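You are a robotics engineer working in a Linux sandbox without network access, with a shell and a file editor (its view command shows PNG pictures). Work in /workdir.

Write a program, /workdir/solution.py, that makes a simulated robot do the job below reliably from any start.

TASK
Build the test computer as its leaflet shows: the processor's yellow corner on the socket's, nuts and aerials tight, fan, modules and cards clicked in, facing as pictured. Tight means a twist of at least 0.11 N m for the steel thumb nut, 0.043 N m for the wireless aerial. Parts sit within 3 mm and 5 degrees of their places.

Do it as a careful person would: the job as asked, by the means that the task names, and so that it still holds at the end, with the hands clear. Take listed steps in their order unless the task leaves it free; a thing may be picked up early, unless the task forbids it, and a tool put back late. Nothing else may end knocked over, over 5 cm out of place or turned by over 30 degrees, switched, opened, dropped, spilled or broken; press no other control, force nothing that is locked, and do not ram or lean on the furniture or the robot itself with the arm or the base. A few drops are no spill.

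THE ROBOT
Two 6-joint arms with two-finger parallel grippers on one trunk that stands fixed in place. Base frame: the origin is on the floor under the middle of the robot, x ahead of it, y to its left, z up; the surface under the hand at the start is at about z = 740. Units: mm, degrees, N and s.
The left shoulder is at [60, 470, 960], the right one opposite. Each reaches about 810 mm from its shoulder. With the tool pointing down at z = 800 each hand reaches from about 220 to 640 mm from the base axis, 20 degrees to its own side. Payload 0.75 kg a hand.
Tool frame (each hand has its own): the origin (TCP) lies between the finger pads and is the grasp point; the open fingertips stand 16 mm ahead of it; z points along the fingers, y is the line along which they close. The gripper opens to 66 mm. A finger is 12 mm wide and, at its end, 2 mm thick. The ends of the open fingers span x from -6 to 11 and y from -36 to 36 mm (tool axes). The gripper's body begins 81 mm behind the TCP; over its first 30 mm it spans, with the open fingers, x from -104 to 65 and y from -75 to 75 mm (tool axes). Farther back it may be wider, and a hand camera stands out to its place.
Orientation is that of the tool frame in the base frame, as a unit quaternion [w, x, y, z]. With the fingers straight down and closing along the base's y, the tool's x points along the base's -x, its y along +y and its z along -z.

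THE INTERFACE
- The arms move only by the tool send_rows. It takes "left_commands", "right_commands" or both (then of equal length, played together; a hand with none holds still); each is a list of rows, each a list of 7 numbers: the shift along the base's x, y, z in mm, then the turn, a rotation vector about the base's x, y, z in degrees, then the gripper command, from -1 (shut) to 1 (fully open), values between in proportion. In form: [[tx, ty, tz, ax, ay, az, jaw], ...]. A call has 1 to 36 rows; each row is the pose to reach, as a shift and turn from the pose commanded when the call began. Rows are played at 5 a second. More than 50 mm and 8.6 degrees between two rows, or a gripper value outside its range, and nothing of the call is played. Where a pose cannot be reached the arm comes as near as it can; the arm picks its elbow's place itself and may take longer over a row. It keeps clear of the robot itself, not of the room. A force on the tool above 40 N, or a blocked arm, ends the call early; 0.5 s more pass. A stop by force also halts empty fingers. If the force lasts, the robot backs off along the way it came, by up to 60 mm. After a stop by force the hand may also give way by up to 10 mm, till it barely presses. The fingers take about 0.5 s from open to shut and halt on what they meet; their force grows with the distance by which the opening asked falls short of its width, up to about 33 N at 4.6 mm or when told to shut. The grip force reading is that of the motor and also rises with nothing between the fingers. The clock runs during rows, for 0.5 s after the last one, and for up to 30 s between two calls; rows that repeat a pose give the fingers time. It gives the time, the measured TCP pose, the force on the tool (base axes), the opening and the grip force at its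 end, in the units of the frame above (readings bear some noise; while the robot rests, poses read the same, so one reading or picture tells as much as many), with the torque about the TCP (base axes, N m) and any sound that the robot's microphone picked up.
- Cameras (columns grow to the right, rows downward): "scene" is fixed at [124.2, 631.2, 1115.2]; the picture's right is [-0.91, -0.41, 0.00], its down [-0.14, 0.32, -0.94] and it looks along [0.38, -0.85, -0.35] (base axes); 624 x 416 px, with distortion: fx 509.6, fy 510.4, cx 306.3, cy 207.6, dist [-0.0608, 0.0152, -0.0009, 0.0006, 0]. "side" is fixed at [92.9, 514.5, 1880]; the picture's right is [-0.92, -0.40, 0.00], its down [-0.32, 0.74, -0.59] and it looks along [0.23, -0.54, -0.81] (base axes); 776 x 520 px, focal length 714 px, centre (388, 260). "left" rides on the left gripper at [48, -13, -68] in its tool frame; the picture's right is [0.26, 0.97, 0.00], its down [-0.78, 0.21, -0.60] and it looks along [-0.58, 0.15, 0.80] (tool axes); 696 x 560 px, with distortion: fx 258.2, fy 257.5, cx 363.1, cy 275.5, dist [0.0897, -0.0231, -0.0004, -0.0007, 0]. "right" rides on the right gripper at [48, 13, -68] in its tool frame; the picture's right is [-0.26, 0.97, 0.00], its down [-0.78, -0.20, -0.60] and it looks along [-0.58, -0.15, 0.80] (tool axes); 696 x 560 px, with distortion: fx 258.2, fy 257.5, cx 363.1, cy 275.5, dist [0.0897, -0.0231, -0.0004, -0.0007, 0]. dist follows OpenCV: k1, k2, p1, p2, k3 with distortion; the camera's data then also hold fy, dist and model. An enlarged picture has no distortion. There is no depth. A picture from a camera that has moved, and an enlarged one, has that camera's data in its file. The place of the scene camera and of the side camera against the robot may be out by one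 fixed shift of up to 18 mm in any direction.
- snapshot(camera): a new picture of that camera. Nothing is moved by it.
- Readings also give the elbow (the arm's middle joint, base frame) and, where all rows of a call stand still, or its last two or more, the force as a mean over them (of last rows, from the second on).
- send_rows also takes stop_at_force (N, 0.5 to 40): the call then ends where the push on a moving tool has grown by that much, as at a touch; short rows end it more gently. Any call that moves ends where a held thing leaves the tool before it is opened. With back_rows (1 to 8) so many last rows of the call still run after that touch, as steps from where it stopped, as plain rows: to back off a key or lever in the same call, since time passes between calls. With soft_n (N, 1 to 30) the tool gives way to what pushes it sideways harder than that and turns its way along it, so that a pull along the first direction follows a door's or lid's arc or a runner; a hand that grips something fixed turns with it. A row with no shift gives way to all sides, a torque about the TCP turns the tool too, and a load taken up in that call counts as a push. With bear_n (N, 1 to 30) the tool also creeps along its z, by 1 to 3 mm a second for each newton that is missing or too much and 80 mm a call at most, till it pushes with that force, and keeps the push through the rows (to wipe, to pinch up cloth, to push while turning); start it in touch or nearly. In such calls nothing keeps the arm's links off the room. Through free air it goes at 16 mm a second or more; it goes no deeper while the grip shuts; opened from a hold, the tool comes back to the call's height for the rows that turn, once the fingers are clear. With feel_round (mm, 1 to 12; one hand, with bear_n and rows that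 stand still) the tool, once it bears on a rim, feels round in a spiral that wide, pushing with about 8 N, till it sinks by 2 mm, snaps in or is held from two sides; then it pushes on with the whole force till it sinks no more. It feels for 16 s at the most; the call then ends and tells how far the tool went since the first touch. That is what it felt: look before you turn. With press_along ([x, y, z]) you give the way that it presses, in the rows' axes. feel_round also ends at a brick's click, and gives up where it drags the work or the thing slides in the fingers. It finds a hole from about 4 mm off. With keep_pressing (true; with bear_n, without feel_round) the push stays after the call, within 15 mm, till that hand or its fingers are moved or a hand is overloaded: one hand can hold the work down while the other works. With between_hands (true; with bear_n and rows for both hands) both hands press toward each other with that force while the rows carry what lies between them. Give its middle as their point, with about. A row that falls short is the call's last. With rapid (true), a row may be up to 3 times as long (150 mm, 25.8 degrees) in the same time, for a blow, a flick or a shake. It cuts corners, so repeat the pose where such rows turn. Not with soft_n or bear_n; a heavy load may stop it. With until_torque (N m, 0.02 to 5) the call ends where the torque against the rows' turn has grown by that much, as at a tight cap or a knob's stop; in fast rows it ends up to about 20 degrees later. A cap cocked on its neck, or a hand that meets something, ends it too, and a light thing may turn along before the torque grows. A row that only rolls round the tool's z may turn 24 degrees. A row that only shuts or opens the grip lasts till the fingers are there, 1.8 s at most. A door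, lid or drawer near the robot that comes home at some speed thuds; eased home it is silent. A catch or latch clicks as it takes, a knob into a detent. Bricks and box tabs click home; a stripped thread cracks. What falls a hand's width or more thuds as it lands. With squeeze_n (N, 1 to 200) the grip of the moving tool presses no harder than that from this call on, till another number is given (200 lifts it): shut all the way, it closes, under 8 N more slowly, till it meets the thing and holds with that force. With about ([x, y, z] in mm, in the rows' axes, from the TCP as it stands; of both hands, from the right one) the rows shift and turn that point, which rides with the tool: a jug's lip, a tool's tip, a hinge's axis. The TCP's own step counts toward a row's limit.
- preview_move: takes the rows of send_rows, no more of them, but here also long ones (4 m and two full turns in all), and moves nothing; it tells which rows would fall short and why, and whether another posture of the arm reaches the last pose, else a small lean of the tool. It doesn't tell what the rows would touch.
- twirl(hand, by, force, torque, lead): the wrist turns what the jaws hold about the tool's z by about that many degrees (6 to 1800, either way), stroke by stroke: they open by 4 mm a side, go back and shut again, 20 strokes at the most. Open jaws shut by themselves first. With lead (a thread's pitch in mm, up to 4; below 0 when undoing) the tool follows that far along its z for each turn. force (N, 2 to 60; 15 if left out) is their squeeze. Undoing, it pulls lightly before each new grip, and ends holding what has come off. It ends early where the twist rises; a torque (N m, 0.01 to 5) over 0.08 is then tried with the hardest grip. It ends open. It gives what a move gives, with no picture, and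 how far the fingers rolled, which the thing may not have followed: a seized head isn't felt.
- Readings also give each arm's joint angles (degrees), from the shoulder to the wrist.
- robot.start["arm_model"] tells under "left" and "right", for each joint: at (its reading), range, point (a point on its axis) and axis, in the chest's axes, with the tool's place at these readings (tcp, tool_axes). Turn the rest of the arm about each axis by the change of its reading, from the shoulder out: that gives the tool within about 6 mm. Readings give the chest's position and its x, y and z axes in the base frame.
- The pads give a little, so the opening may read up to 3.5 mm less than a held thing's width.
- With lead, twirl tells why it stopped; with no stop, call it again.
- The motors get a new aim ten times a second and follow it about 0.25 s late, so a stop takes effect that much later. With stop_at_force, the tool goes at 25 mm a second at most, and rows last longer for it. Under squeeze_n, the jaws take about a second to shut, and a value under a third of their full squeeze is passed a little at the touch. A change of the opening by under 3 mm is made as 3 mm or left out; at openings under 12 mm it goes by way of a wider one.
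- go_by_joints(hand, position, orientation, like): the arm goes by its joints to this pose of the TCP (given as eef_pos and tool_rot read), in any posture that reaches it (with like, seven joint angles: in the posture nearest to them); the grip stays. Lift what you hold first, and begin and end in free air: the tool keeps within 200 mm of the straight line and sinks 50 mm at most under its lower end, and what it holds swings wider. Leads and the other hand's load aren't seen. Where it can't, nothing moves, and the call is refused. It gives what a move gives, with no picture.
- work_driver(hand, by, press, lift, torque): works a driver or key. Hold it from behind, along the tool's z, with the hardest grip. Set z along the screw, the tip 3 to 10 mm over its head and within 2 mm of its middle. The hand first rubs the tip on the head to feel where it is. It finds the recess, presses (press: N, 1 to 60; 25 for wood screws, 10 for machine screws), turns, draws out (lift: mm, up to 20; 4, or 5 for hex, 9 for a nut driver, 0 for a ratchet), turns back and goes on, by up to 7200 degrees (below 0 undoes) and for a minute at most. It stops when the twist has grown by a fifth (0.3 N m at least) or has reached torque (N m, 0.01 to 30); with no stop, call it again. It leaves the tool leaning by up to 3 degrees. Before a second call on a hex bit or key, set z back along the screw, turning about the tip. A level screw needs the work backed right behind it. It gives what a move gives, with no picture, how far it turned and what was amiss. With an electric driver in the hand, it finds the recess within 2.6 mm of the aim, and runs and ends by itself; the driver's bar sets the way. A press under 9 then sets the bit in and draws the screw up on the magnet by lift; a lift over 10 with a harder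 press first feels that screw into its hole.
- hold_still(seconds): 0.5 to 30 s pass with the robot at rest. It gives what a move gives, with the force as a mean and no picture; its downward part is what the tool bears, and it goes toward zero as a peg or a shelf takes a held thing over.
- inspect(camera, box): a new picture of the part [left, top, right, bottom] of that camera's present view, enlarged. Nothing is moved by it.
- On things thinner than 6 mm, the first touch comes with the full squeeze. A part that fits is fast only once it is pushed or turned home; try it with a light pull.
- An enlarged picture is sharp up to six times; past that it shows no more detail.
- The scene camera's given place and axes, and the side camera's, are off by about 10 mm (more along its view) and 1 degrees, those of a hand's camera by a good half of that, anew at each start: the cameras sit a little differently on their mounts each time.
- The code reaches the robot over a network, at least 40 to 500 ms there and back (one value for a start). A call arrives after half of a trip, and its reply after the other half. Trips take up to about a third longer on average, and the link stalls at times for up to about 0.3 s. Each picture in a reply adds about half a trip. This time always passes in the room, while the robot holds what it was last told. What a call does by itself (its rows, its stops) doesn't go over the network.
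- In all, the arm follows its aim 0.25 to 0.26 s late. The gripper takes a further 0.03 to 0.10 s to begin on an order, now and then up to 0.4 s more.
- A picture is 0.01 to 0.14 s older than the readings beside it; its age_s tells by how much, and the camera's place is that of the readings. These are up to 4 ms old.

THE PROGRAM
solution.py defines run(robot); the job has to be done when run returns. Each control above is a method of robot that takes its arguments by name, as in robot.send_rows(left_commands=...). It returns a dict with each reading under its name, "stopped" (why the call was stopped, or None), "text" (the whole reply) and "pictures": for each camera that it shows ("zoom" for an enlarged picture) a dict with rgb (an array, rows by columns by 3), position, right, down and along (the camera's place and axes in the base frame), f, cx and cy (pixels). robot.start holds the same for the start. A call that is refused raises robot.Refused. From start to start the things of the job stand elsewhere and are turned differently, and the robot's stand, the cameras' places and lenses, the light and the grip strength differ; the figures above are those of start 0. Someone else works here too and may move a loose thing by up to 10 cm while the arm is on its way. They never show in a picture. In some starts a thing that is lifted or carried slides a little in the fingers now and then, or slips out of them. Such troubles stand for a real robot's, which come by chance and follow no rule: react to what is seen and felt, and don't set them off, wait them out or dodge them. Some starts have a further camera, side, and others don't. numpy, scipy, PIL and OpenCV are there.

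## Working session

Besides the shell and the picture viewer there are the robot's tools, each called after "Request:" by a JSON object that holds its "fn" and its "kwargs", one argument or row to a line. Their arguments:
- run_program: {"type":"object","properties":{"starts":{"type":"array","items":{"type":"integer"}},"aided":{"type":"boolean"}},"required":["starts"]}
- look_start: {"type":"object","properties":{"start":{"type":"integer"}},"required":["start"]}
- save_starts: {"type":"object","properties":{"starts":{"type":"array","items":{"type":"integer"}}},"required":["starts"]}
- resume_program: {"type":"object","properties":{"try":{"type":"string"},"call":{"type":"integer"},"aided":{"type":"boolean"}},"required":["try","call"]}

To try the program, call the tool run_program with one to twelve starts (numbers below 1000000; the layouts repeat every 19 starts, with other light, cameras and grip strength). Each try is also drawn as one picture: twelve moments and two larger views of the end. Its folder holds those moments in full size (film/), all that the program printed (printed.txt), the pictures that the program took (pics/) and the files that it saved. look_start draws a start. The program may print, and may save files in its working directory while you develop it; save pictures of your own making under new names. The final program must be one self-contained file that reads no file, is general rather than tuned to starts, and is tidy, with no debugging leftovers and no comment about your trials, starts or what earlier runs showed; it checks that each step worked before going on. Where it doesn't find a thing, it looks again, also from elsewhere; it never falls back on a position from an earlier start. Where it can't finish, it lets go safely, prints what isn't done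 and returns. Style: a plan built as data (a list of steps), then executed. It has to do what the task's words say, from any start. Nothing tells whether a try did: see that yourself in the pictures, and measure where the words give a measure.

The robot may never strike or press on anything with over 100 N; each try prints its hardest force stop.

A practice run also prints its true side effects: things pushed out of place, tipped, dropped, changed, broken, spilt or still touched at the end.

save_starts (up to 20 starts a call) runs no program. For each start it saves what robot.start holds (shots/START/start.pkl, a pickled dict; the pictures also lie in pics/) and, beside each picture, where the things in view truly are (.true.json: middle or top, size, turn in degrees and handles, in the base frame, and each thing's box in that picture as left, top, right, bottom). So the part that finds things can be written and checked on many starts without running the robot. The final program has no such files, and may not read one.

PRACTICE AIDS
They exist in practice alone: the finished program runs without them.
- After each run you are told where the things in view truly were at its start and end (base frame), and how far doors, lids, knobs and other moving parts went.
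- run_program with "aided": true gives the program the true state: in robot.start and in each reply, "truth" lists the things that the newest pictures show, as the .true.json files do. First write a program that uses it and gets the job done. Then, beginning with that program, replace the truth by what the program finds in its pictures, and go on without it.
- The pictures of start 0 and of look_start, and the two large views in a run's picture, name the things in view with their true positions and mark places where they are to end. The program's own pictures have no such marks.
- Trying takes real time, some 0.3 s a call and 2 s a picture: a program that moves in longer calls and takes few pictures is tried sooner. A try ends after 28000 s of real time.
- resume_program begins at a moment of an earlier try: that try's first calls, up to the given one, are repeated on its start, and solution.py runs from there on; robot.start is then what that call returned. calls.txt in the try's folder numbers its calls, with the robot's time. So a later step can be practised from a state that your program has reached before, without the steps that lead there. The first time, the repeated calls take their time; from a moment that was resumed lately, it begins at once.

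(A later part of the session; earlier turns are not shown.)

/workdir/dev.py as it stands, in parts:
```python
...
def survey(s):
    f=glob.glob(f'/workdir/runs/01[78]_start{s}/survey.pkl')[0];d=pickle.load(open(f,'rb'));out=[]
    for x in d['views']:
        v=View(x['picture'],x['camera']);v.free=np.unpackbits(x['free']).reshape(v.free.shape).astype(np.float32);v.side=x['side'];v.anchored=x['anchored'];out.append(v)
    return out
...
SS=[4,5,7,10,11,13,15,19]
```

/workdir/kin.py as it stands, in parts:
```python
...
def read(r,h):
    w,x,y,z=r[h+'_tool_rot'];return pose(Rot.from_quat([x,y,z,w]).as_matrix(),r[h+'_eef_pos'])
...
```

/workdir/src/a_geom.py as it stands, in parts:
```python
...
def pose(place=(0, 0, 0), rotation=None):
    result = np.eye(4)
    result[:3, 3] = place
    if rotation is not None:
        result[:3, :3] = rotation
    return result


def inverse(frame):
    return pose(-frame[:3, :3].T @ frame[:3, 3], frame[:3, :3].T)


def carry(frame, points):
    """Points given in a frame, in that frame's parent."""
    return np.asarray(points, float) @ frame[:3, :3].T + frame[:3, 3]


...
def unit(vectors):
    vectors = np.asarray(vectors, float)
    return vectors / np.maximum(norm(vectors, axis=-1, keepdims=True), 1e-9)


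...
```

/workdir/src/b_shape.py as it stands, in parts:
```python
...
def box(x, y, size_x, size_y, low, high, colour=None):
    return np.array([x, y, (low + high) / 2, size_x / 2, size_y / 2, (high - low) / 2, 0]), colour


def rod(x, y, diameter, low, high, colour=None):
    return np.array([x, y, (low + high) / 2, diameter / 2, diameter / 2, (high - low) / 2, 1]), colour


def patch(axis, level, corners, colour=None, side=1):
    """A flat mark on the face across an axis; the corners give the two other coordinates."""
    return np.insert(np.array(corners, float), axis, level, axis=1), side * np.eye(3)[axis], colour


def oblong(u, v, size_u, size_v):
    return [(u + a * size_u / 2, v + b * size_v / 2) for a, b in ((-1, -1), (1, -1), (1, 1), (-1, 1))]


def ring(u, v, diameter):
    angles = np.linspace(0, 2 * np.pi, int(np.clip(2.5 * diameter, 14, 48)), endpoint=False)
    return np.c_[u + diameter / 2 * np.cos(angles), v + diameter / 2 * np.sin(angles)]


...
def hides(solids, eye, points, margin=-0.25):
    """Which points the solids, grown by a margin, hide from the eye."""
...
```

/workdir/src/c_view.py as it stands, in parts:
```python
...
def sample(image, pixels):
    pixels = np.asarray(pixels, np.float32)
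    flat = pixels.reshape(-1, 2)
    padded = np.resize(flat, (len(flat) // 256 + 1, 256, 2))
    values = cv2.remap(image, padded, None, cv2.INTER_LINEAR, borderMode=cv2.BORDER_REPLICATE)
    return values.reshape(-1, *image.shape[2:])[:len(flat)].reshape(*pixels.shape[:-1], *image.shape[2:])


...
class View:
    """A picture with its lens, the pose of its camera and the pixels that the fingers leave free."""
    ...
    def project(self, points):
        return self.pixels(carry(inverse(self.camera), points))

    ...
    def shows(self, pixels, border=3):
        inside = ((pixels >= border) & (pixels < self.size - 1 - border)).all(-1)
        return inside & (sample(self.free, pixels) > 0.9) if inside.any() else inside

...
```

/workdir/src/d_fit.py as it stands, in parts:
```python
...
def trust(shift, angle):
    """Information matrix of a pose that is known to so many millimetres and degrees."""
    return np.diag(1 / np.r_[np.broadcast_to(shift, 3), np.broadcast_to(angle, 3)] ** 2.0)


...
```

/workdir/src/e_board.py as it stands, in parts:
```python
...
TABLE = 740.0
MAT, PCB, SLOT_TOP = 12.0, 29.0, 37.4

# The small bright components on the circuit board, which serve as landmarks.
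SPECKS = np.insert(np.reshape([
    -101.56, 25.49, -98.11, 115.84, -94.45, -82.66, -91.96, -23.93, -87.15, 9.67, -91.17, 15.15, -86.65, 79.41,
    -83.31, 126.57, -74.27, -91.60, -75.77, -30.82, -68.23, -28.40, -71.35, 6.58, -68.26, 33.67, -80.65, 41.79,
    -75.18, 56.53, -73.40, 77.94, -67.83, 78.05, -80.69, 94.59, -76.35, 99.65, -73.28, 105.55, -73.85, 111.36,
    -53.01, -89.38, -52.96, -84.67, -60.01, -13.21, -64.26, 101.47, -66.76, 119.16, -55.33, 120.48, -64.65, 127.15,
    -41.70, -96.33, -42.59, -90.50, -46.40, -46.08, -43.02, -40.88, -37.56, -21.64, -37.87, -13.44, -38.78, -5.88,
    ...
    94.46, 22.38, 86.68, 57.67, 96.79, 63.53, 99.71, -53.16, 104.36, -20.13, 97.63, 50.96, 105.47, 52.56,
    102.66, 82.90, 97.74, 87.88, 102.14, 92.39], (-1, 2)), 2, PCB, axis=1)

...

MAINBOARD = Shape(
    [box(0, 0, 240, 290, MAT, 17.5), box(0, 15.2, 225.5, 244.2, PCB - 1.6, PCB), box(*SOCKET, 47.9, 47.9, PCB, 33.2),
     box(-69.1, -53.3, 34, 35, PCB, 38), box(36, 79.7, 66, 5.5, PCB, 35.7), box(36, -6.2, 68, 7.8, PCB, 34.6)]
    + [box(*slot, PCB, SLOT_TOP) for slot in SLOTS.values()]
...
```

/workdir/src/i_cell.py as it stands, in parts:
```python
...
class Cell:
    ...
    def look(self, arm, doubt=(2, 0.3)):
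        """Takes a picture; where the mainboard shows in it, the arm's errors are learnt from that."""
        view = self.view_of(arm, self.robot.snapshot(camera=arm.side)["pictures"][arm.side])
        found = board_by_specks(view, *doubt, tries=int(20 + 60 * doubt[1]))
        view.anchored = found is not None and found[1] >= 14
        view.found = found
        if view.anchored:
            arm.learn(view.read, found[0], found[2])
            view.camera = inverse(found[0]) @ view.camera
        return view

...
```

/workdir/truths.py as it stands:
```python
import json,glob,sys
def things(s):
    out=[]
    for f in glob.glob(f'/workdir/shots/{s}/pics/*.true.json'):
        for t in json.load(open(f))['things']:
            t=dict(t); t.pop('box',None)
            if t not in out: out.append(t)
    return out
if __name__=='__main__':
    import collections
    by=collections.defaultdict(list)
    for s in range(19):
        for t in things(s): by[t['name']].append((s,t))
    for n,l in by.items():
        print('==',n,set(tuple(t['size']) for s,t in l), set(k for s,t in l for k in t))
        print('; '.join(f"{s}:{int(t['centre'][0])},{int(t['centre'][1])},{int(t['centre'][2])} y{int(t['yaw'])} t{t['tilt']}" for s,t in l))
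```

View /tmp/a.png

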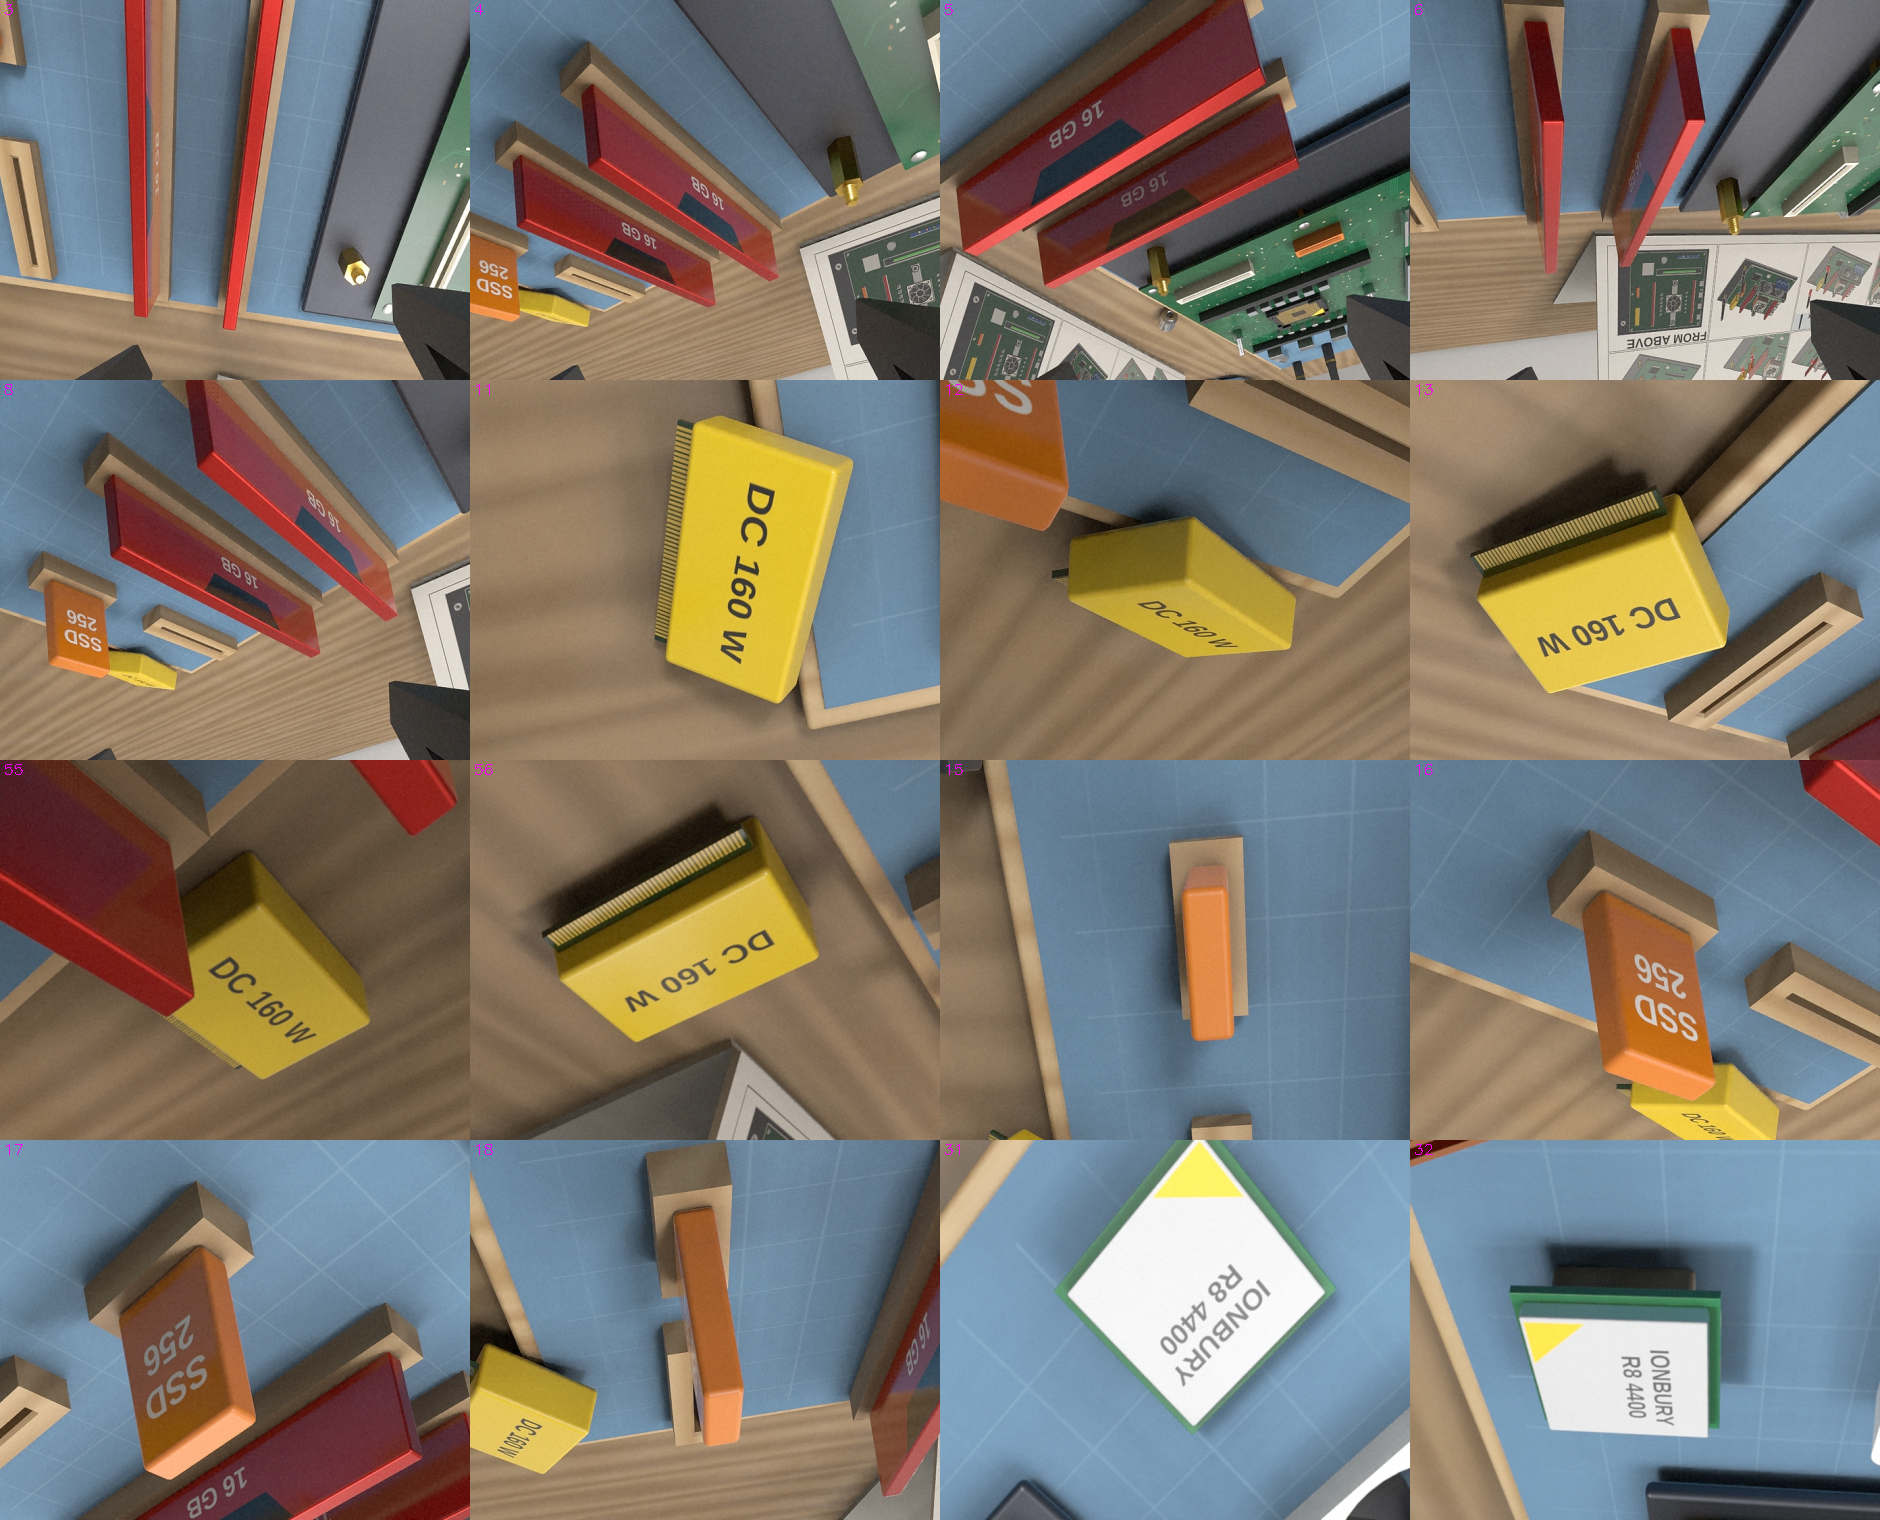

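View /tmp/b.png

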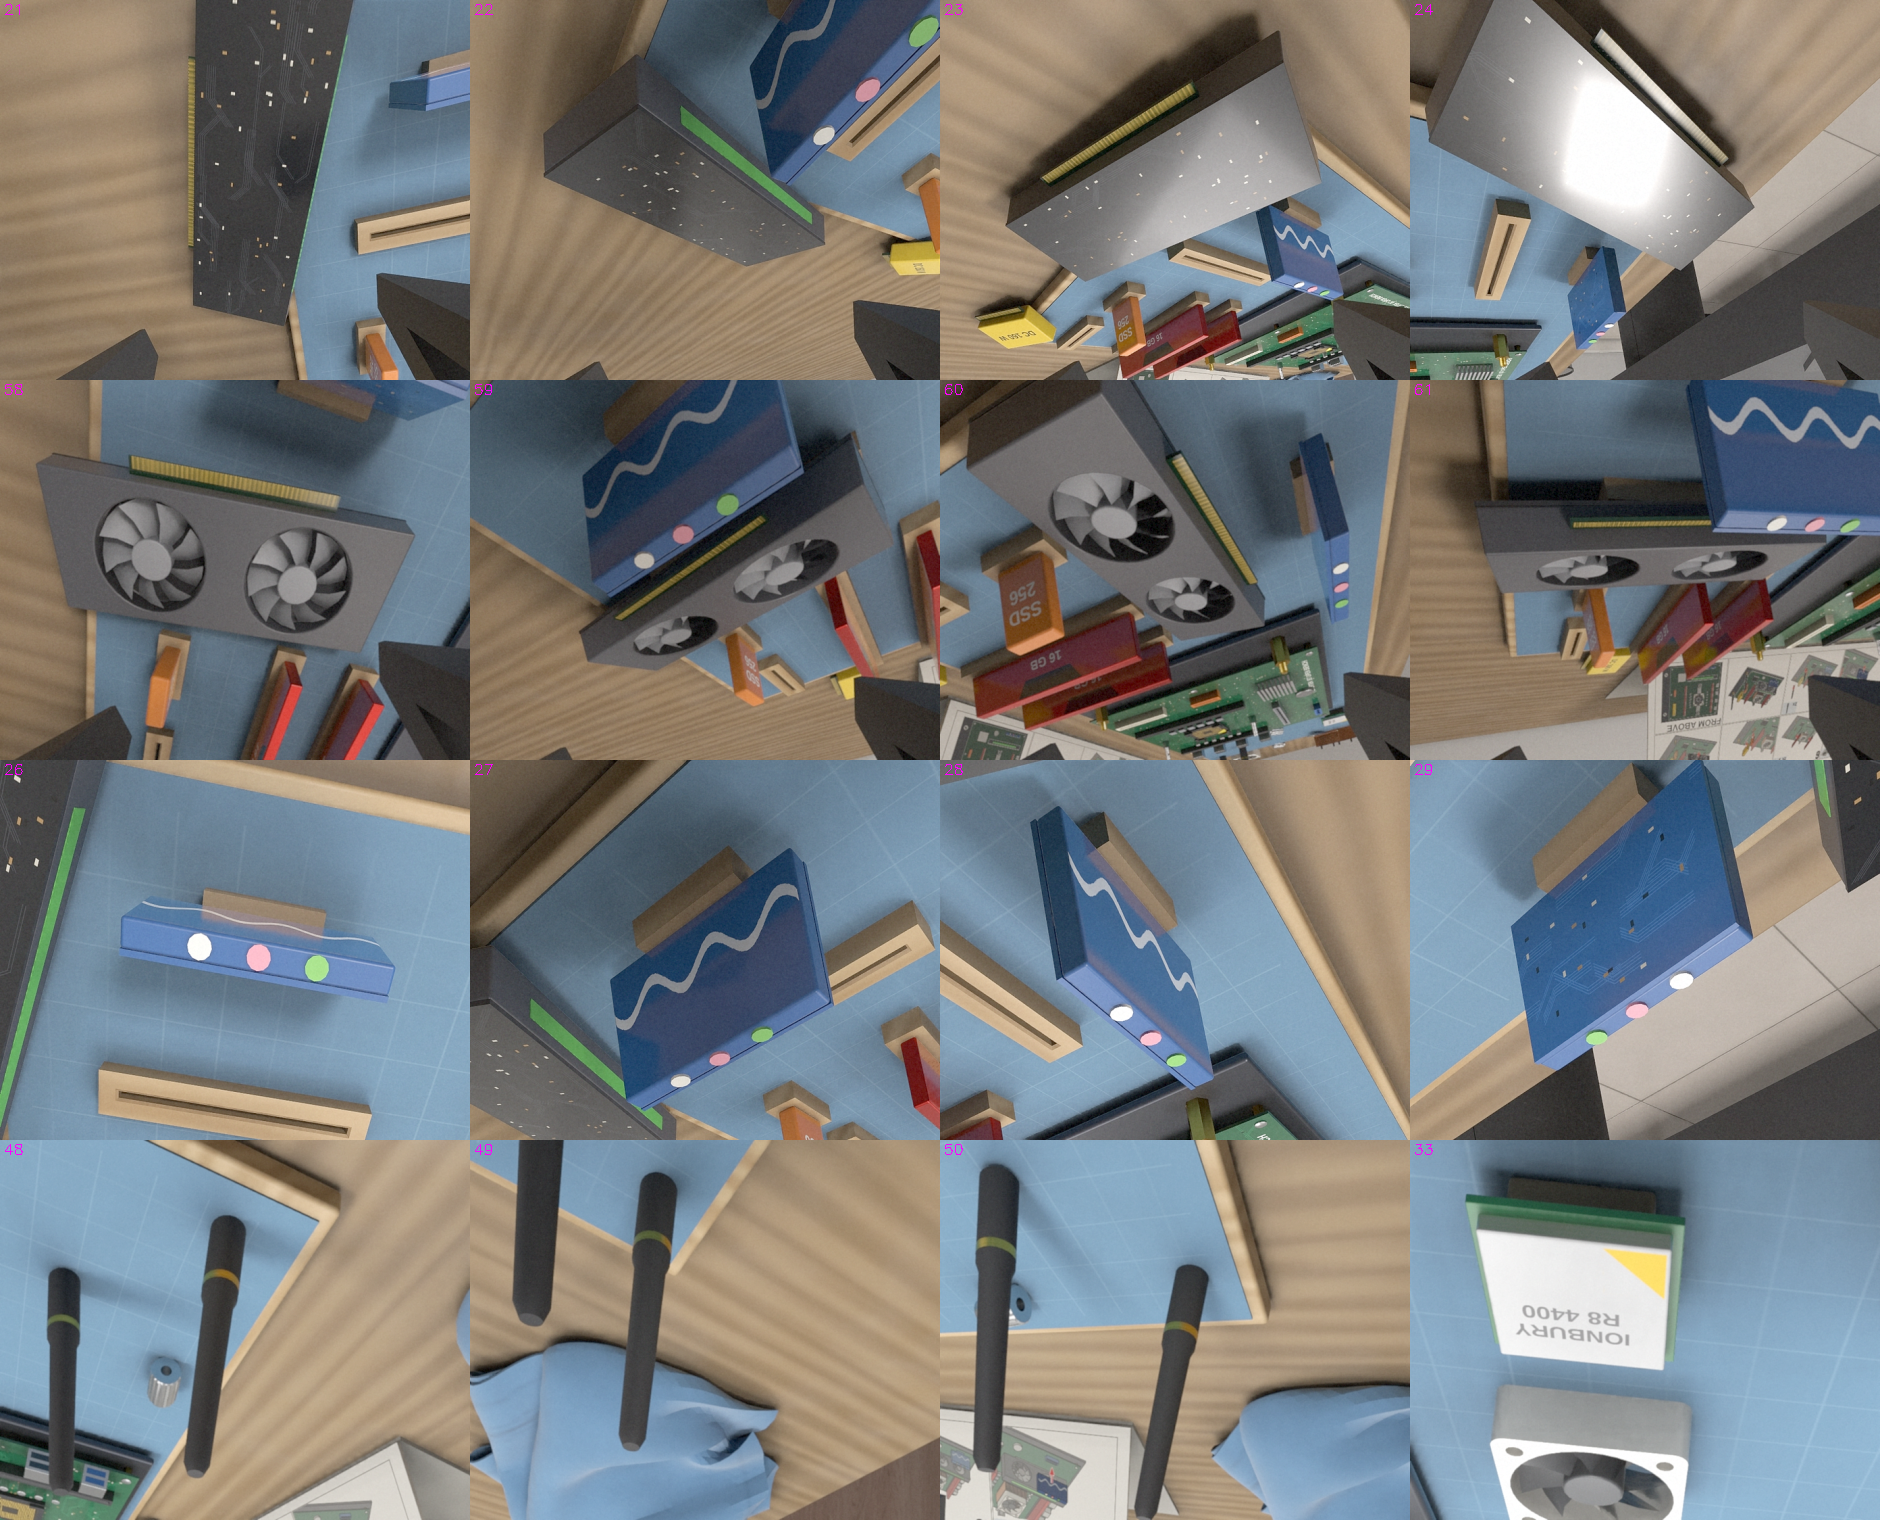

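```bash
cd /workdir && cat > mparts.py <<'E'
"""parametric part models (dev)"""
from dev import *
def processor(p,S=Shape):
    l=p['lid']/2-p['in'];
    return S([box(0,0,p['w'],p['w'],0,p['sub'],'green'),box(0,0,p['lid'],p['lid'],p['sub'],p['h'],'white')],
      [patch(2,p['h'],[(-l,l),(-l+p['tri'],l),(-l,l-p['tri'])],'yellow')],spacing=2.5)
def sink(p,S=Shape):
    return S([box(0,0,p['l'],p['w'],0,p['h'],'copper'),box(0,0,p['sl'],p['sw'],p['s0'],p['s1'],'steel')]+[rod(a*p['px'],b*p['py'],p['pd'],p['h'],p['ph'],'dark') for a in(-1,1) for b in(-1,1)],
      [patch(2,p['s1'],ring(a*p['hx'],0,p['hd'])) for a in(-1,1)],spacing=3)
def fan(p,S=Shape):
    w=p['w']
    return S([box(0,0,w,w,0,p['h'],'white')],[patch(2,p['h'],ring(0,0,p['d']),'dark')]+[patch(2,p['h'],ring(a*p['hx'],b*p['hx'],p['hd'])) for a in(-1,1) for b in(-1,1)],spacing=2.5)
def nut(p,S=Shape):
    return S([rod(0,0,p['d'],p['c'],p['h'],'steel'),rod(0,0,p['cd'],0,p['c'],'steel')],[patch(2,p['h'],ring(0,0,p['hd'])),patch(2,0,ring(0,0,p['hd2']),side=-1)],spacing=2)
def aerial(p,S=Shape):
    return S([rod(0,0,p['d'],0,p['r0'],'dark'),rod(0,0,p['d'],p['r0'],p['r1'],'gold'),rod(0,0,p['d'],p['r1'],p['b'],'dark'),rod(0,0,p['d2'],p['b'],p['h'],'dark')],spacing=3)
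def card(colour,marks=lambda p:[],rounding=0,spacing=2.5):
    def make(p,S=Shape):
        return S([box(0,p['by'],p['l'],p['t'],p['tab'],p['h'],colour),box(p['tx'],0,p['tl'],p['tt'],0,p['tab'],'gold')],marks(p),spacing=spacing,rounding=rounding)
    return make
memory=card('red',lambda p:[patch(1,s*p['t']/2,[(-p['a'],p['z1']),(-p['b'],p['z0']),(p['b'],p['z0']),(p['a'],p['z1'])],side=s) for s in(-1,1)],spacing=3)
yellow=card('yellow',rounding=1.2);orange=card('orange',rounding=1.2)
graphics=card('dark',lambda p:[patch(1,p['by']-p['t']/2,ring(a*p['fx'],p['fz'],p['fd']),side=-1) for a in(-1,1)]+[patch(2,p['h'],oblong(p['sx'],p['sy'],p['sl'],p['sw']),'lime')],spacing=3.5)
sound=card('blue',lambda p:[patch(2,p['h'],ring(p['dx']+k*p['dd'],p['dy'],p['d']),c) for k,c in((-1,'lime'),(0,None),(1,'white'))])
MAKE=dict(processor=processor,sink=sink,fan=fan,nut=nut,aerial=aerial,memory=memory,yellow=yellow,orange=orange,graphics=graphics,sound=sound)
C=dict(by=0,tab=6,tx=0,tt=1.6)
PAR=dict(processor=dict(w=40,sub=1.6,lid=36,h=6,tri=12,**{'in':.5}),
 sink=dict(l=54,w=54,h=30,sl=140,sw=18,s0=1,s1=3.5,px=20,py=20,pd=4,ph=38,hx=60,hd=6.5),
 fan=dict(w=52,h=15,d=46,hx=20,hd=4.6),nut=dict(d=15.7,c=3.5,h=24,cd=10.5,hd=5.5,hd2=7),
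 aerial=dict(d=14,r0=28,r1=31,b=40,d2=11,h=102),
 memory=dict(C,l=133,t=7,h=36,tl=127,a=24,b=16,z0=23,z1=35),yellow=dict(C,l=54,t=14,h=40,tl=49),orange=dict(C,l=28,t=9,h=46,tl=23),
 graphics=dict(C,l=150,t=18,h=64,tl=86,fx=33,fz=35,fd=46,sx=0,sy=0,sl=100,sw=7),sound=dict(C,l=70,t=9,h=50,tl=23,dx=0,dd=15,dy=-1,d=6.5))
import os
if os.path.exists('/workdir/data/partpar.pkl'):
    for k,v in pickle.load(open('/workdir/data/partpar.pkl','rb')).items(): PAR[k].update(v)
import truths
def truth(s):
    T=truths.things(s%19);mb=[t for t in T if 'mainboard' in t['name']][0];o=np.array([*mb['centre'][:2],740.])
    return [(t['name'],np.array(t['centre'])-o,t['yaw'],t['tilt'],t['size']) for t in T]
E
./py -c "
from mparts import *
for s in (4,7):
  for t in truth(s): print(t)
"
```

```text
('processor', array([-120.,  200.,   25.]), -90.0, 0, [40.0, 40.0, 6.0])
('copper heat sink', array([-14., 379.,  21.]), 73.0, 13, [54.0, 140.0, 30.0])
('steel thumb nut', array([-202.,  165.,    7.]), -95.0, 90, [16.0, 16.0, 24.0])
('steel thumb nut', array([124., 250.,  19.]), 84.0, 90, [16.0, 16.0, 24.0])
('cooler fan', array([-40., 200.,  19.]), -90.0, 0, [52.0, 52.0, 15.0])
('red memory stick', array([  55., -185.,   33.]), -90.0, 0, [7.0, 133.0, 36.0])
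('red memory stick', array([  55., -212.,   21.]), 90.0, 108, [7.0, 133.0, 36.0])
('yellow power module', array([ 101., -357.,   16.]), -90.0, 89, [14.0, 54.0, 40.0])
('orange drive module', array([  10., -295.,   38.]), -90.0, 0, [9.0, 28.0, 46.0])
('graphics card', array([ 129., -241.,   30.]), -166.0, 70, [150.0, 18.0, 64.0])
('blue sound card', array([-125., -252.,   40.]), -90.0, 0, [70.0, 9.0, 50.0])
('wireless aerial', array([100., 320.,  63.]), -90.0, 0, [14.0, 14.0, 102.0])
('wireless aerial', array([ 45., 265.,  63.]), -90.0, 0, [14.0, 14.0, 102.0])
('test bench mainboard', array([ 0.,  0., 34.]), -90.0, 0, [290.0, 240.0, 43.0])
('computer parts board', array([-15.,   0.,  11.]), -90.0, 0, [690.0, 300.0, 22.0])
('test computer leaflet', array([270.,  28., 133.]), -91.0, 0, [420.0, 193.0, 265.0])
('processor', array([-120.,  200.,   25.]), -90.0, 0, [40.0, 40.0, 6.0])
('copper heat sink', array([-125.,  317.,   27.]), -90.0, 0, [54.0, 140.0, 30.0])
('steel thumb nut', array([147., 130.,   7.]), 91.0, 90, [16.0, 16.0, 24.0])
('steel thumb nut', array([-176.,  171.,   12.]), -180.0, 45, [16.0, 16.0, 24.0])
('cooler fan', array([-186.,  -20.,   14.]), -176.0, 15, [52.0, 52.0, 15.0])
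('red memory stick', array([  55., -185.,   33.]), -90.0, 0, [7.0, 133.0, 36.0])
('red memory stick', array([  55., -230.,   33.]), -90.0, 0, [7.0, 133.0, 36.0])
('yellow power module', array([ 177., -276.,    7.]), -11.0, 90, [14.0, 54.0, 40.0])
('orange drive module', array([  10., -295.,   38.]), -90.0, 0, [9.0, 28.0, 46.0])
('graphics card', array([ -65., -252.,   47.]), -90.0, 0, [150.0, 18.0, 64.0])
('blue sound card', array([-125., -252.,   40.]), -90.0, 0, [70.0, 9.0, 50.0])
('wireless aerial', array([100., 320.,  63.]), -90.0, 0, [14.0, 14.0, 102.0])
('wireless aerial', array([ 45., 265.,  63.]), -90.0, 0, [14.0, 14.0, 102.0])
('test bench mainboard', array([ 0.,  0., 34.]), -90.0, 0, [290.0, 240.0, 43.0])
('computer parts board', array([-15.,   0.,  11.]), -90.0, 0, [690.0, 300.0, 22.0])
```

```bash
cd /workdir && cat > col.py <<'E'
from mparts import *
KEY={'processor':'processor','copper heat sink':'sink','steel thumb nut':'nut','cooler fan':'fan','red memory stick':'memory','yellow power module':'yellow','orange drive module':'orange','graphics card':'graphics','blue sound card':'sound','wireless aerial':'aerial'}
SH={k:MAKE[k](PAR[k]) for k in MAKE}
def rots(k,yaw,tilt):
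    """rotations that agree with the truth's yaw and tilt"""
    fix=rz(0 if k in('graphics','sound') else 90);out=[]
    if tilt==0: return [rz(yaw)@fix]
    for a in range(0,360,10):
        R=rz(a)@ry(tilt)@rz(-a);x=R[:,0];out.append(rz(yaw-np.degrees(np.arctan2(x[1],x[0])))@R@fix)
    if tilt>60:
        for a in range(0,360,20): out.append(rz(a)@ry(tilt)@rz(90)@fix);out.append(rz(a)@ry(tilt)@fix)
    return out
def nearviews(vs,c,n=5):
    ok=[v for v in vs if v.shows(v.project(c[None]),25)[0] and (inverse(v.camera)@np.r_[c,1])[2]>0]
    return sorted(ok,key=lambda v:norm(v.camera[:3,3]-c))[:n]
if __name__=='__main__':
  res={}
  for s in SS:
    vs=survey(s);res[s]=[]
    for v in vs: v.st=None
    for name,c,yaw,tilt,size in truth(s):
        if name not in KEY: continue
        k=KEY[name];sh=SH[k];use=nearviews(vs,c);mid=sh.middle if k!='sink' else np.array([0,0,15.])
        cands=[pose(c,R)@pose(-mid) for R in rots(k,yaw,tilt)]
        if len(cands)>1:
            sc=[fit(sh,X,use[:3],(1.,),(X,trust(.5,2)))[1] for X in cands];cands=[cands[i] for i in np.argsort(sc)[::-1][:3]]
        X,sup,_=max((fit(sh,X,use,(1.5,1,.7,.5),(X,trust(1,4))) for X in cands),key=lambda r:r[1])
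        res[s].append((k,X,sup));print(s,k,round(sup,2),carry(X,mid)-c,round(np.degrees(np.arccos(X[2,2]))),tilt,end=' | ')
    print()
  pickle.dump(res,open('data/fitted.pkl','wb'))
E
time ./py col.py
```

```text
4 processor 0.57 [ 0.66  0.04 -1.18] 0 0 | 4 sink 0.36 [ 1.2  -0.72  0.06] 12 13 | 4 nut 0.53 [ 0.17  0.05 -0.37] 92 90 | 4 nut 0.48 [ 0.84  0.01 -0.78] 92 90 | 4 fan 0.71 [ 0.59 -0.17  0.1 ] 0 0 | 4 memory 0.62 [-1.2  0.2  0.1] 0 0 | 4 memory 0.43 [-0.75  0.25 -0.58] 110 108 | 4 yellow 0.59 [-1.53 -0.12 -0.79] 87 89 | 4 orange 0.56 [-1.31  0.45  0.05] 1 0 | 4 graphics 0.56 [-0.37 -0.49 -1.05] 70 70 | 4 sound 0.61 [-0.94  0.7  -0.17] 0 0 | 4 aerial 0.46 [ 1.33  0.03 -1.08] 1 0 | 4 aerial 0.45 [ 0.78 -0.06 -0.64] 1 0 | 
5 processor 0.6 [ 0.63  0.21 -1.43] 0 0 | 5 sink 0.49 [ 1.09 -0.43 -0.5 ] 1 0 | 5 nut 0.54 [ 0.94 -0.22 -0.13] 90 90 | 5 nut 0.5 [-0.19  0.6   0.19] 89 90 | 5 fan 0.78 [ 0.87 -0.56 -0.78] 1 0 | 5 memory 0.54 [-1.1   0.08 -0.11] 0 0 | 5 memory 0.56 [-0.35  0.01 -0.24] 105 103 | 5 yellow 0.54 [-0.77 -0.09 -0.77] 93 93 | 5 orange 0.62 [-1.11  0.02 -0.7 ] 1 0 | 5 graphics 0.6 [-1.34 -0.5  -1.17] 91 90 | 5 sound 0.63 [-0.73  0.55 -0.59] 0 0 | 5 aerial 0.47 [ 0.72 -0.52 -0.61] 0 0 | 5 aerial 0.49 [ 0.57 -0.75 -0.48] 0 0 | 
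7 processor 0.6 [ 0.57  0.14 -1.15] 0 0 | 7 sink 0.46 [ 0.83  0.18 -0.74] 1 0 | 7 nut 0.42 [ 0.01 -0.47 -0.25] 90 90 | 7 nut 0.58 [ 0.54  0.5  -0.56] 43 45 | 7 fan 0.78 [-0.23  0.9  -0.34] 14 15 | 7 memory 0.61 [-0.02 -0.08 -1.08] 1 0 | 7 memory 0.53 [-0.41 -0.45 -1.04] 1 0 | 7 yellow 0.43 [-0.16 -0.4  -0.75] 92 90 | 7 orange 0.54 [-1.04 -0.14 -0.7 ] 1 0 | 7 graphics 0.55 [-0.62  0.19 -0.8 ] 0 0 | 7 sound 0.62 [-0.76  0.24 -0.94] 0 0 | 7 aerial 0.47 [ 1.17 -0.23 -0.44] 0 0 | 7 aerial 0.45 [ 0.56 -0.18 -0.28] 0 0 | 
10 processor 0.61 [ 0.61 -0.24 -0.9 ] 0 0 | 10 sink 0.51 [ 0.76  0.04 -0.91] 8 7 | 10 nut 0.48 [ 0.18 -0.34 -0.34] 92 90 | 10 nut 0.5 [-0.46  0.25 -0.64] 91 90 | 10 fan 0.77 [ 0.72 -0.43 -0.48] 1 0 | 10 memory 0.66 [-0.41  0.07 -0.14] 1 0 | 10 memory 0.62 [-0.64  0.12 -0.09] 1 0 | 10 yellow 0.67 [-0.88  0.72 -0.55] 84 86 | 10 orange 0.61 [-0.9   0.08 -1.13] 1 0 | 10 graphics 0.62 [-0.76  0.12 -0.81] 0 0 | 10 sound 0.65 [-0.71  0.46  0.11] 1 0 | 10 aerial 0.4 [ 0.61 -0.15 -0.04] 1 0 | 10 aerial 0.46 [ 0.8  -0.25 -0.19] 1 0 | 
11 processor 0.6 [ 0.66  0.22 -1.15] 1 0 | 11 sink 0.53 [ 0.42 -0.27 -1.33] 0 0 | 11 nut 0.45 [ 0.58 -0.69 -0.93] 91 90 | 11 nut 0.52 [ 0.84 -0.71 -0.45] 92 90 | 11 fan 0.7 [ 1.33 -0.95  0.1 ] 10 11 | 11 memory 0.6 [-1.01 -0.03 -0.97] 1 0 | 11 memory 0.61 [-0.66 -0.17 -0.96] 1 0 | 11 yellow 0.73 [-0.67  1.35 -0.11] 81 80 | 11 orange 0.52 [-0.63 -0.09 -1.43] 1 0 | 11 graphics 0.6 [-1.18 -0.48  0.24] 10 10 | 11 sound 0.63 [-0.54  0.77 -0.01] 0 0 | 11 aerial 0.43 [ 0.58 -0.43 -0.27] 1 0 | 11 aerial 0.43 [ 0.32 -0.21  0.23] 1 0 | 
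13 processor 0.65 [ 0.58 -0.19 -0.47] 1 0 | 13 sink 0.49 [ 0.67 -0.05 -1.02] 10 10 | 13 nut 0.48 [ 0.4   0.09 -1.74] 92 90 | 13 nut 0.46 [ 0.56 -0.92 -0.37] 90 90 | 13 fan 0.8 [ 0.91  0.61 -1.05] 14 14 | 13 memory 0.64 [-0.97 -0.22 -0.87] 2 0 | 13 memory 0.5 [-1.41  0.06 -0.41] 1 0 | 13 yellow 0.54 [-0.58  0.42 -1.12] 93 90 | 13 orange 0.52 [-1.17  0.25 -0.13] 1 0 | 13 graphics 0.55 [-1.04  0.46  0.13] 1 0 | 13 sound 0.56 [-0.99  0.73 -0.14] 1 0 | 13 aerial 0.49 [ 0.64 -0.52 -0.79] 1 0 | 13 aerial 0.44 [ 0.38 -0.36 -0.62] 1 0 | 
15 processor 0.62 [ 0.66  0.16 -1.16] 1 0 | 15 sink 0.5 [ 0.86  0.16 -0.94] 1 0 | 15 nut 0.4 [-0.34 -0.6   0.06] 90 90 | 15 nut 0.45 [ 0.79 -0.62 -1.03] 92 90 | 15 fan 0.58 [ 1.08 -0.6   0.42] 1 0 | 15 memory 0.6 [-0.53  0.26 -0.46] 0 0 | 15 memory 0.57 [-1.37  0.81 -0.63] 0 0 | 15 yellow 0.67 [-1.67  0.46 -0.01] 98 99 | 15 orange 0.46 [-1.47 -0.25 -0.13] 90 90 | 15 graphics 0.59 [-1.33  0.2  -0.77] 90 90 | 15 sound 0.65 [-0.62  0.95 -0.34] 0 0 | 15 aerial 0.45 [ 1.09 -0.26 -0.08] 1 0 | 15 aerial 0.42 [ 0.45 -0.46  0.11] 1 0 | 
19 processor 0.57 [ 0.71  0.13 -1.  ] 1 0 | 19 sink 0.52 [ 0.78  0.13 -0.56] 1 0 | 19 nut 0.52 [ 0.58 -0.13 -0.04] 91 90 | 19 nut 0.5 [-1.17 -0.17 -0.34] 92 90 | 19 fan 0.75 [ 0.72 -0.12 -0.09] 0 0 | 19 memory 0.58 [-0.24 -0.41 -1.42] 2 0 | 19 memory 0.54 [-0.8   0.17 -0.74] 2 0 | 19 yellow 0.69 [-1.44  0.29 -0.54] 71 70 | 19 orange 0.68 [-1.3   0.52 -1.46] 0 0 | 19 graphics 0.54 [-1.03  0.38 -1.49] 77 78 | 19 sound 0.68 [-0.72  0.56 -0.53] 0 0 | 19 aerial 0.48 [ 1.02 -0.49 -0.5 ] 0 0 | 19 aerial 0.51 [ 0.87 -0.08 -0.75] 1 0 | 
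real	0m26.989s
user	0m26.288s
sys	0m0.372s
```

```bash
cd /workdir && cp -r src /workdir/bak_src_1 && cat > t.py <<'E'
import re,textwrap
from e_board import *
P=SPECKS[:,:2]@np.array([[1,.0032],[-.0032,1]])
txt=', '.join(f'{x:.2f}' for x in P.ravel())
s=open('src/e_board.py').read()
a=s.index('np.reshape([\n')+len('np.reshape([\n');b=s.index('], (-1, 2))')
s=s[:a]+textwrap.fill(txt,118,initial_indent='    ',subsequent_indent='    ')+s[b:]
s=s.replace('12.0, 29.0, 37.4','12.0, 29.6, 38.0')
for o,n in (('17.5','18'),('33.2','33.8'),('PCB, 38)','PCB, 38.6)'),('35.7','36.3'),('34.6','35.2'),('42.7','43.3'),('38.3','38.9'),(', 55)',', 55.6)'),('41.8','42.4'),('49.7','50.3')): s=s[:s.index('MAINBOARD =')]+s[s.index('MAINBOARD ='):].replace(o,n)
open('src/e_board.py','w').write(s)
s=open('dev.py').read()
s=s.replace("v=View(x['picture'],x['camera'])","v=View(x['picture'],pose((0,0,.6),rz(.1833))@x['camera'])")
open('dev.py','w').write(s)
E
./py t.py; tail -32 src/e_board.py; ./py col.py > /tmp/o.txt; cat > col2.py <<'E'
from col import *
F=pickle.load(open('data/fitted.pkl','rb'))
def mat_of(vs):
    x,y=np.meshgrid(np.arange(-150,125,12),np.r_[np.arange(-335,-150,12),np.arange(160,340,12)]);P=np.c_[x.ravel(),y.ravel(),np.full(x.size,12.)];out=[]
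    for v in vs:
        u=v.project(P);ok=v.shows(u)&(norm(P-v.camera[:3,3],axis=1)<400);out.append(sample(v.smooth,u[ok]) if ok.any() else np.zeros((0,3)))
    return np.median(np.vstack(out),0)
def feats(v,mat):
    l=np.log(v.smooth+8)-np.log(mat+8);g=l[...,1];raw=np.log(v.rgb[...,1]+np.float32(8));rough=cv2.GaussianBlur(np.abs(raw-cv2.GaussianBlur(raw,(0,0),1.2)),(0,0),1.5)
    return np.dstack([l[...,0]-g,l[...,2]-g,g,np.log(rough+.01)]).astype(np.float32)
if __name__=='__main__':
  import collections
  S=collections.defaultdict(list)
  for s in SS:
    vs=survey(s);mats={sd:mat_of([v for v in vs if v.side==sd]) for sd in('left','right')}
    items=[(k,SH[k],X) for k,X,_ in F[s]]
    x,y=np.meshgrid(np.arange(-190,160,7),np.arange(-450,450,7));x=x.ravel();y=y.ravel()
    on=(abs(x+15)<140)&(abs(y)<335)&((abs(y)>155)|(abs(x)>130));off=(abs(x+15)>160)|(abs(y)>355)
    for v in vs:
        f=feats(v,mats[v.side]);eye=v.camera[:3,3]
        def take(name,P,skip=None):
            u=v.project(P);ok=v.shows(u)&(norm(P-eye,axis=1)<420)
            for k,sh,X in items:
                if sh is skip and 0: continue
                if ok.any(): b=inverse(X);ok[ok]=~hides(sh.solids,carry(b,eye),carry(b,P[ok]),-.25 if skip is not None else 3)
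            if ok.any(): S[name].append(sample(f,u[ok]))
        take('mat',np.c_[x,y,x*0+12.][on]);take('wood',np.c_[x,y,x*0.][off])
        for k,sh,X in items:
            P=carry(X,sh.points);N=sh.normals@X[:3,:3].T;c=(unit(eye-P)*N).sum(1);inner=cKDTree(sh.edges[:,0]).query(sh.points)[0]>1.2
            for col in set(sh.colours)-{''}:
                m=(sh.colours==col)&(c>.35)&inner
                if m.any(): take(col+':'+k,P[m],sh)
  S={k:np.vstack(v) for k,v in S.items()};pickle.dump(S,open('data/colours.pkl','wb'))
  ims=[]
  for k in sorted(S):
    a=S[k];print(k,len(a),np.percentile(a,10,axis=0),np.median(a,0),np.percentile(a,90,axis=0))
E
./py col2.py
```

```text
    -101.64, 25.17, -98.48, 115.53, -94.19, -82.96, -91.88, -24.22, -87.18, 9.39, -91.22, 14.86, -86.90, 79.13,
    -83.72, 126.30, -73.98, -91.84, -75.67, -31.06, -68.14, -28.62, -71.37, 6.35, -68.37, 33.45, -80.78, 41.53,
    -75.36, 56.29, -73.65, 77.71, -68.08, 77.83, -80.99, 94.33, -76.67, 99.41, -73.62, 105.32, -74.21, 111.12, -52.72,
    -89.55, -52.69, -84.84, -59.97, -13.40, -64.58, 101.26, -67.14, 118.95, -55.72, 120.30, -65.06, 126.94, -41.39,
    -96.46, -42.30, -90.64, -46.25, -46.23, -42.89, -41.02, -37.49, -21.76, -37.83, -13.56, -38.76, -6.00, -38.76,
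    39.66, -38.81, 43.87, -42.68, 75.19, -43.61, 105.02, -23.75, -95.27, -35.98, -85.65, -24.43, -82.57, -23.86,
    -77.52, -34.50, -71.98, -36.36, -35.04, -25.76, -2.94, -33.58, 33.49, -30.61, 57.77, -27.40, 95.48, -32.61,
    112.31, -33.44, 128.15, -11.45, -73.36, -11.95, -57.48, -21.97, -53.63, -8.65, -49.16, -16.44, -42.90, -14.93,
    -6.15, -9.01, -5.86, -9.09, 0.34, -12.91, 2.76, -13.00, 9.19, -7.87, 10.49, -9.07, 24.51, -20.83, 25.99, -8.55,
    47.42, -15.66, 49.86, -11.71, 54.84, -10.93, 63.28, -20.42, 82.61, -6.53, -75.87, -0.39, -72.18, 3.32, -16.20,
    -2.50, 37.51, 6.43, 63.70, -1.84, 93.08, -1.97, 119.81, 13.72, -92.16, 19.07, -90.73, 14.82, -66.61, 10.15,
    -61.85, 17.40, -47.86, 16.66, 2.22, 34.64, -93.51, 28.35, -93.02, 29.55, -88.26, 31.12, -78.98, 35.33, -67.66,
    28.57, -19.84, 35.05, 68.84, 42.20, -97.31, 38.46, -92.55, 40.55, -65.39, 46.65, -56.07, 41.22, 70.74, 59.88,
    -55.89, 62.66, -41.38, 58.62, -20.40, 64.83, 68.81, 59.96, 73.15, 73.78, -64.73, 76.36, -54.76, 77.90, -14.09,
    79.98, -1.46, 71.40, 25.21, 73.42, 32.18, 81.12, 50.46, 69.18, 56.20, 76.87, 91.63, 89.77, -64.56, 88.28, -57.92,
    94.31, -50.74, 89.21, -42.54, 83.04, -8.17, 96.37, -7.26, 89.68, -2.78, 94.39, 22.68, 86.50, 57.95, 96.59, 63.84,
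    99.88, -52.84, 104.42, -19.80, 97.47, 51.27, 105.30, 52.90, 102.39, 83.23, 97.46, 88.19, 101.84, 92.72], (-1, 2)), 2, PCB, axis=1)

SLOTS = {"right memory": (36, -31, 132.8, 8.2), "left memory": (36, 104.9, 132.8, 8.2),
         "orange": (-4.4, -83.75, 28.6, 10.3), "yellow": (66.5, -83.85, 54.6, 10),
         "graphics": (-57.9, 49.35, 8.2, 92), "sound": (-99, 75, 9.9, 28.8)}
SOCKET = (36, 36.95)
STUDS = [(-24, 36.95), (96, 36.95)]
POSTS = [(-85.4, -126.8), (84.4, -126.9)]

MAINBOARD = Shape(
    [box(0, 0, 240, 290, MAT, 18), box(0, 15.2, 225.5, 244.2, PCB - 1.6, PCB), box(*SOCKET, 47.9, 47.9, PCB, 33.8),
     box(-69.1, -53.3, 34, 35, PCB, 38.6), box(36, 79.7, 66, 5.5, PCB, 36.3), box(36, -6.2, 68, 7.8, PCB, 35.2)]
    + [box(*slot, PCB, SLOT_TOP) for slot in SLOTS.values()]
    + [box(x, 129.7, 16, 14, PCB, 43.3) for x in (-19.6, 14.3, 50.4, 85.3)]
    + [solid for stud in STUDS for solid in (rod(*stud, 8.9, PCB, 38.9), rod(*stud, 5, 38.9, 55.6))]
    + [solid for post in POSTS for solid in (rod(*post, 12.5, 18, 42.4), rod(*post, 5.9, 42.4, 50.3))], spacing=5)
blue:sound 2325 [-0.54  0.23 -0.85 -3.79] [-0.38  0.36 -0.6  -3.25] [-0.03  0.41 -0.05 -2.51]
copper:sink 3207 [ 0.37 -0.72 -1.1  -3.32] [ 0.72 -0.56 -0.71 -1.81] [ 0.88 -0.31  0.15 -0.83]
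dark:aerial 5547 [ 0.07 -0.36 -1.46 -3.3 ] [ 0.28 -0.17 -1.12 -2.4 ] [ 0.38 -0.03 -0.45 -1.82]
dark:fan 662 [ 0.19 -0.23 -1.16 -3.4 ] [ 0.29 -0.18 -0.6  -2.71] [ 0.32 -0.12 -0.21 -2.05]
dark:graphics 4697 [ 0.13 -0.22 -1.05 -3.93] [ 0.22 -0.14 -0.68 -3.25] [ 0.3  -0.07 -0.07 -2.33]
dark:sink 203 [ 0.04 -0.54 -1.05 -2.97] [ 0.55 -0.42 -0.66 -1.96] [ 0.73 -0.02  0.1  -1.28]
gold:aerial 304 [ 0.04 -0.31 -1.4  -2.87] [ 0.23 -0.2  -1.17 -2.38] [ 0.29 -0.06 -0.72 -1.88]
gold:graphics 156 [ 0.27 -0.74 -0.84 -2.99] [ 0.31 -0.59 -0.34 -2.08] [ 0.36 -0.38 -0.07 -1.47]
gold:memory 986 [ 0.33 -0.73 -0.56 -2.47] [ 0.53 -0.45 -0.25 -1.97] [ 0.64 -0.38  0.15 -1.39]
gold:orange 22 [ 0.3  -0.74 -0.52 -3.08] [ 0.4  -0.57 -0.18 -2.42] [ 0.63 -0.48  0.1  -1.97]
gold:yellow 235 [ 0.25 -1.01 -0.54 -2.59] [ 0.34 -0.83 -0.13 -1.88] [ 0.38 -0.61  0.26 -1.45]
green:processor 229 [-0.44 -0.44 -1.25 -3.05] [-0.26 -0.3  -0.77 -2.31] [-0.1  -0.16 -0.44 -1.68]
lime:graphics 172 [-0.46 -1.03  0.1  -3.58] [-0.38 -0.88  0.6  -2.69] [-0.25 -0.76  0.77 -2.19]
lime:sound 390 [-0.27 -0.79  0.3  -2.93] [-0.13 -0.53  0.59 -2.36] [-0.08 -0.34  0.73 -1.96]
mat 81939 [-0.12 -0.01 -0.22 -4.26] [-0.02  0.01  0.03 -3.96] [ 0.02  0.07  0.24 -3.27]
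orange:orange 923 [ 0.54 -0.98 -0.46 -3.69] [ 0.75 -0.73  0.01 -2.96] [ 0.85 -0.35  0.28 -2.23]
red:memory 10206 [ 0.77 -0.43 -1.63 -3.43] [ 1.33 -0.24 -1.13 -2.58] [ 1.79  0.03 -0.55 -1.82]
steel:nut 4663 [ 0.11 -0.36 -0.48 -2.93] [ 0.3  -0.21  0.04 -2.25] [ 0.39 -0.09  0.48 -1.58]
steel:sink 1327 [ 0.15 -0.25 -0.37 -4.08] [ 0.31 -0.21  0.03 -3.18] [ 0.36 -0.1   0.7  -2.08]
white:fan 2348 [ 0.16 -0.25 -0.37 -3.62] [ 0.27 -0.2   0.53 -2.58] [ 0.32 -0.11  0.76 -1.75]
white:processor 2120 [ 0.15 -0.22  0.23 -4.29] [ 0.3  -0.2   0.54 -3.1 ] [ 0.31 -0.13  0.71 -2.22]
white:sound 296 [ 0.15 -0.18  0.57 -2.83] [ 0.19 -0.14  0.8  -2.21] [ 0.24 -0.08  0.9  -1.66]
wood 49733 [ 0.36 -0.5  -0.25 -4.2 ] [ 0.44 -0.44 -0.06 -3.93] [ 0.5  -0.39  0.15 -3.47]
yellow:processor 131 [ 0.31 -1.47  0.46 -4.02] [ 0.41 -1.16  0.54 -3.42] [ 0.49 -0.74  0.69 -2.56]
yellow:yellow 2780 [ 0.31 -1.83 -0.14 -4.23] [ 0.37 -1.42  0.5  -3.12] [ 0.42 -1.01  0.68 -2.24]
```

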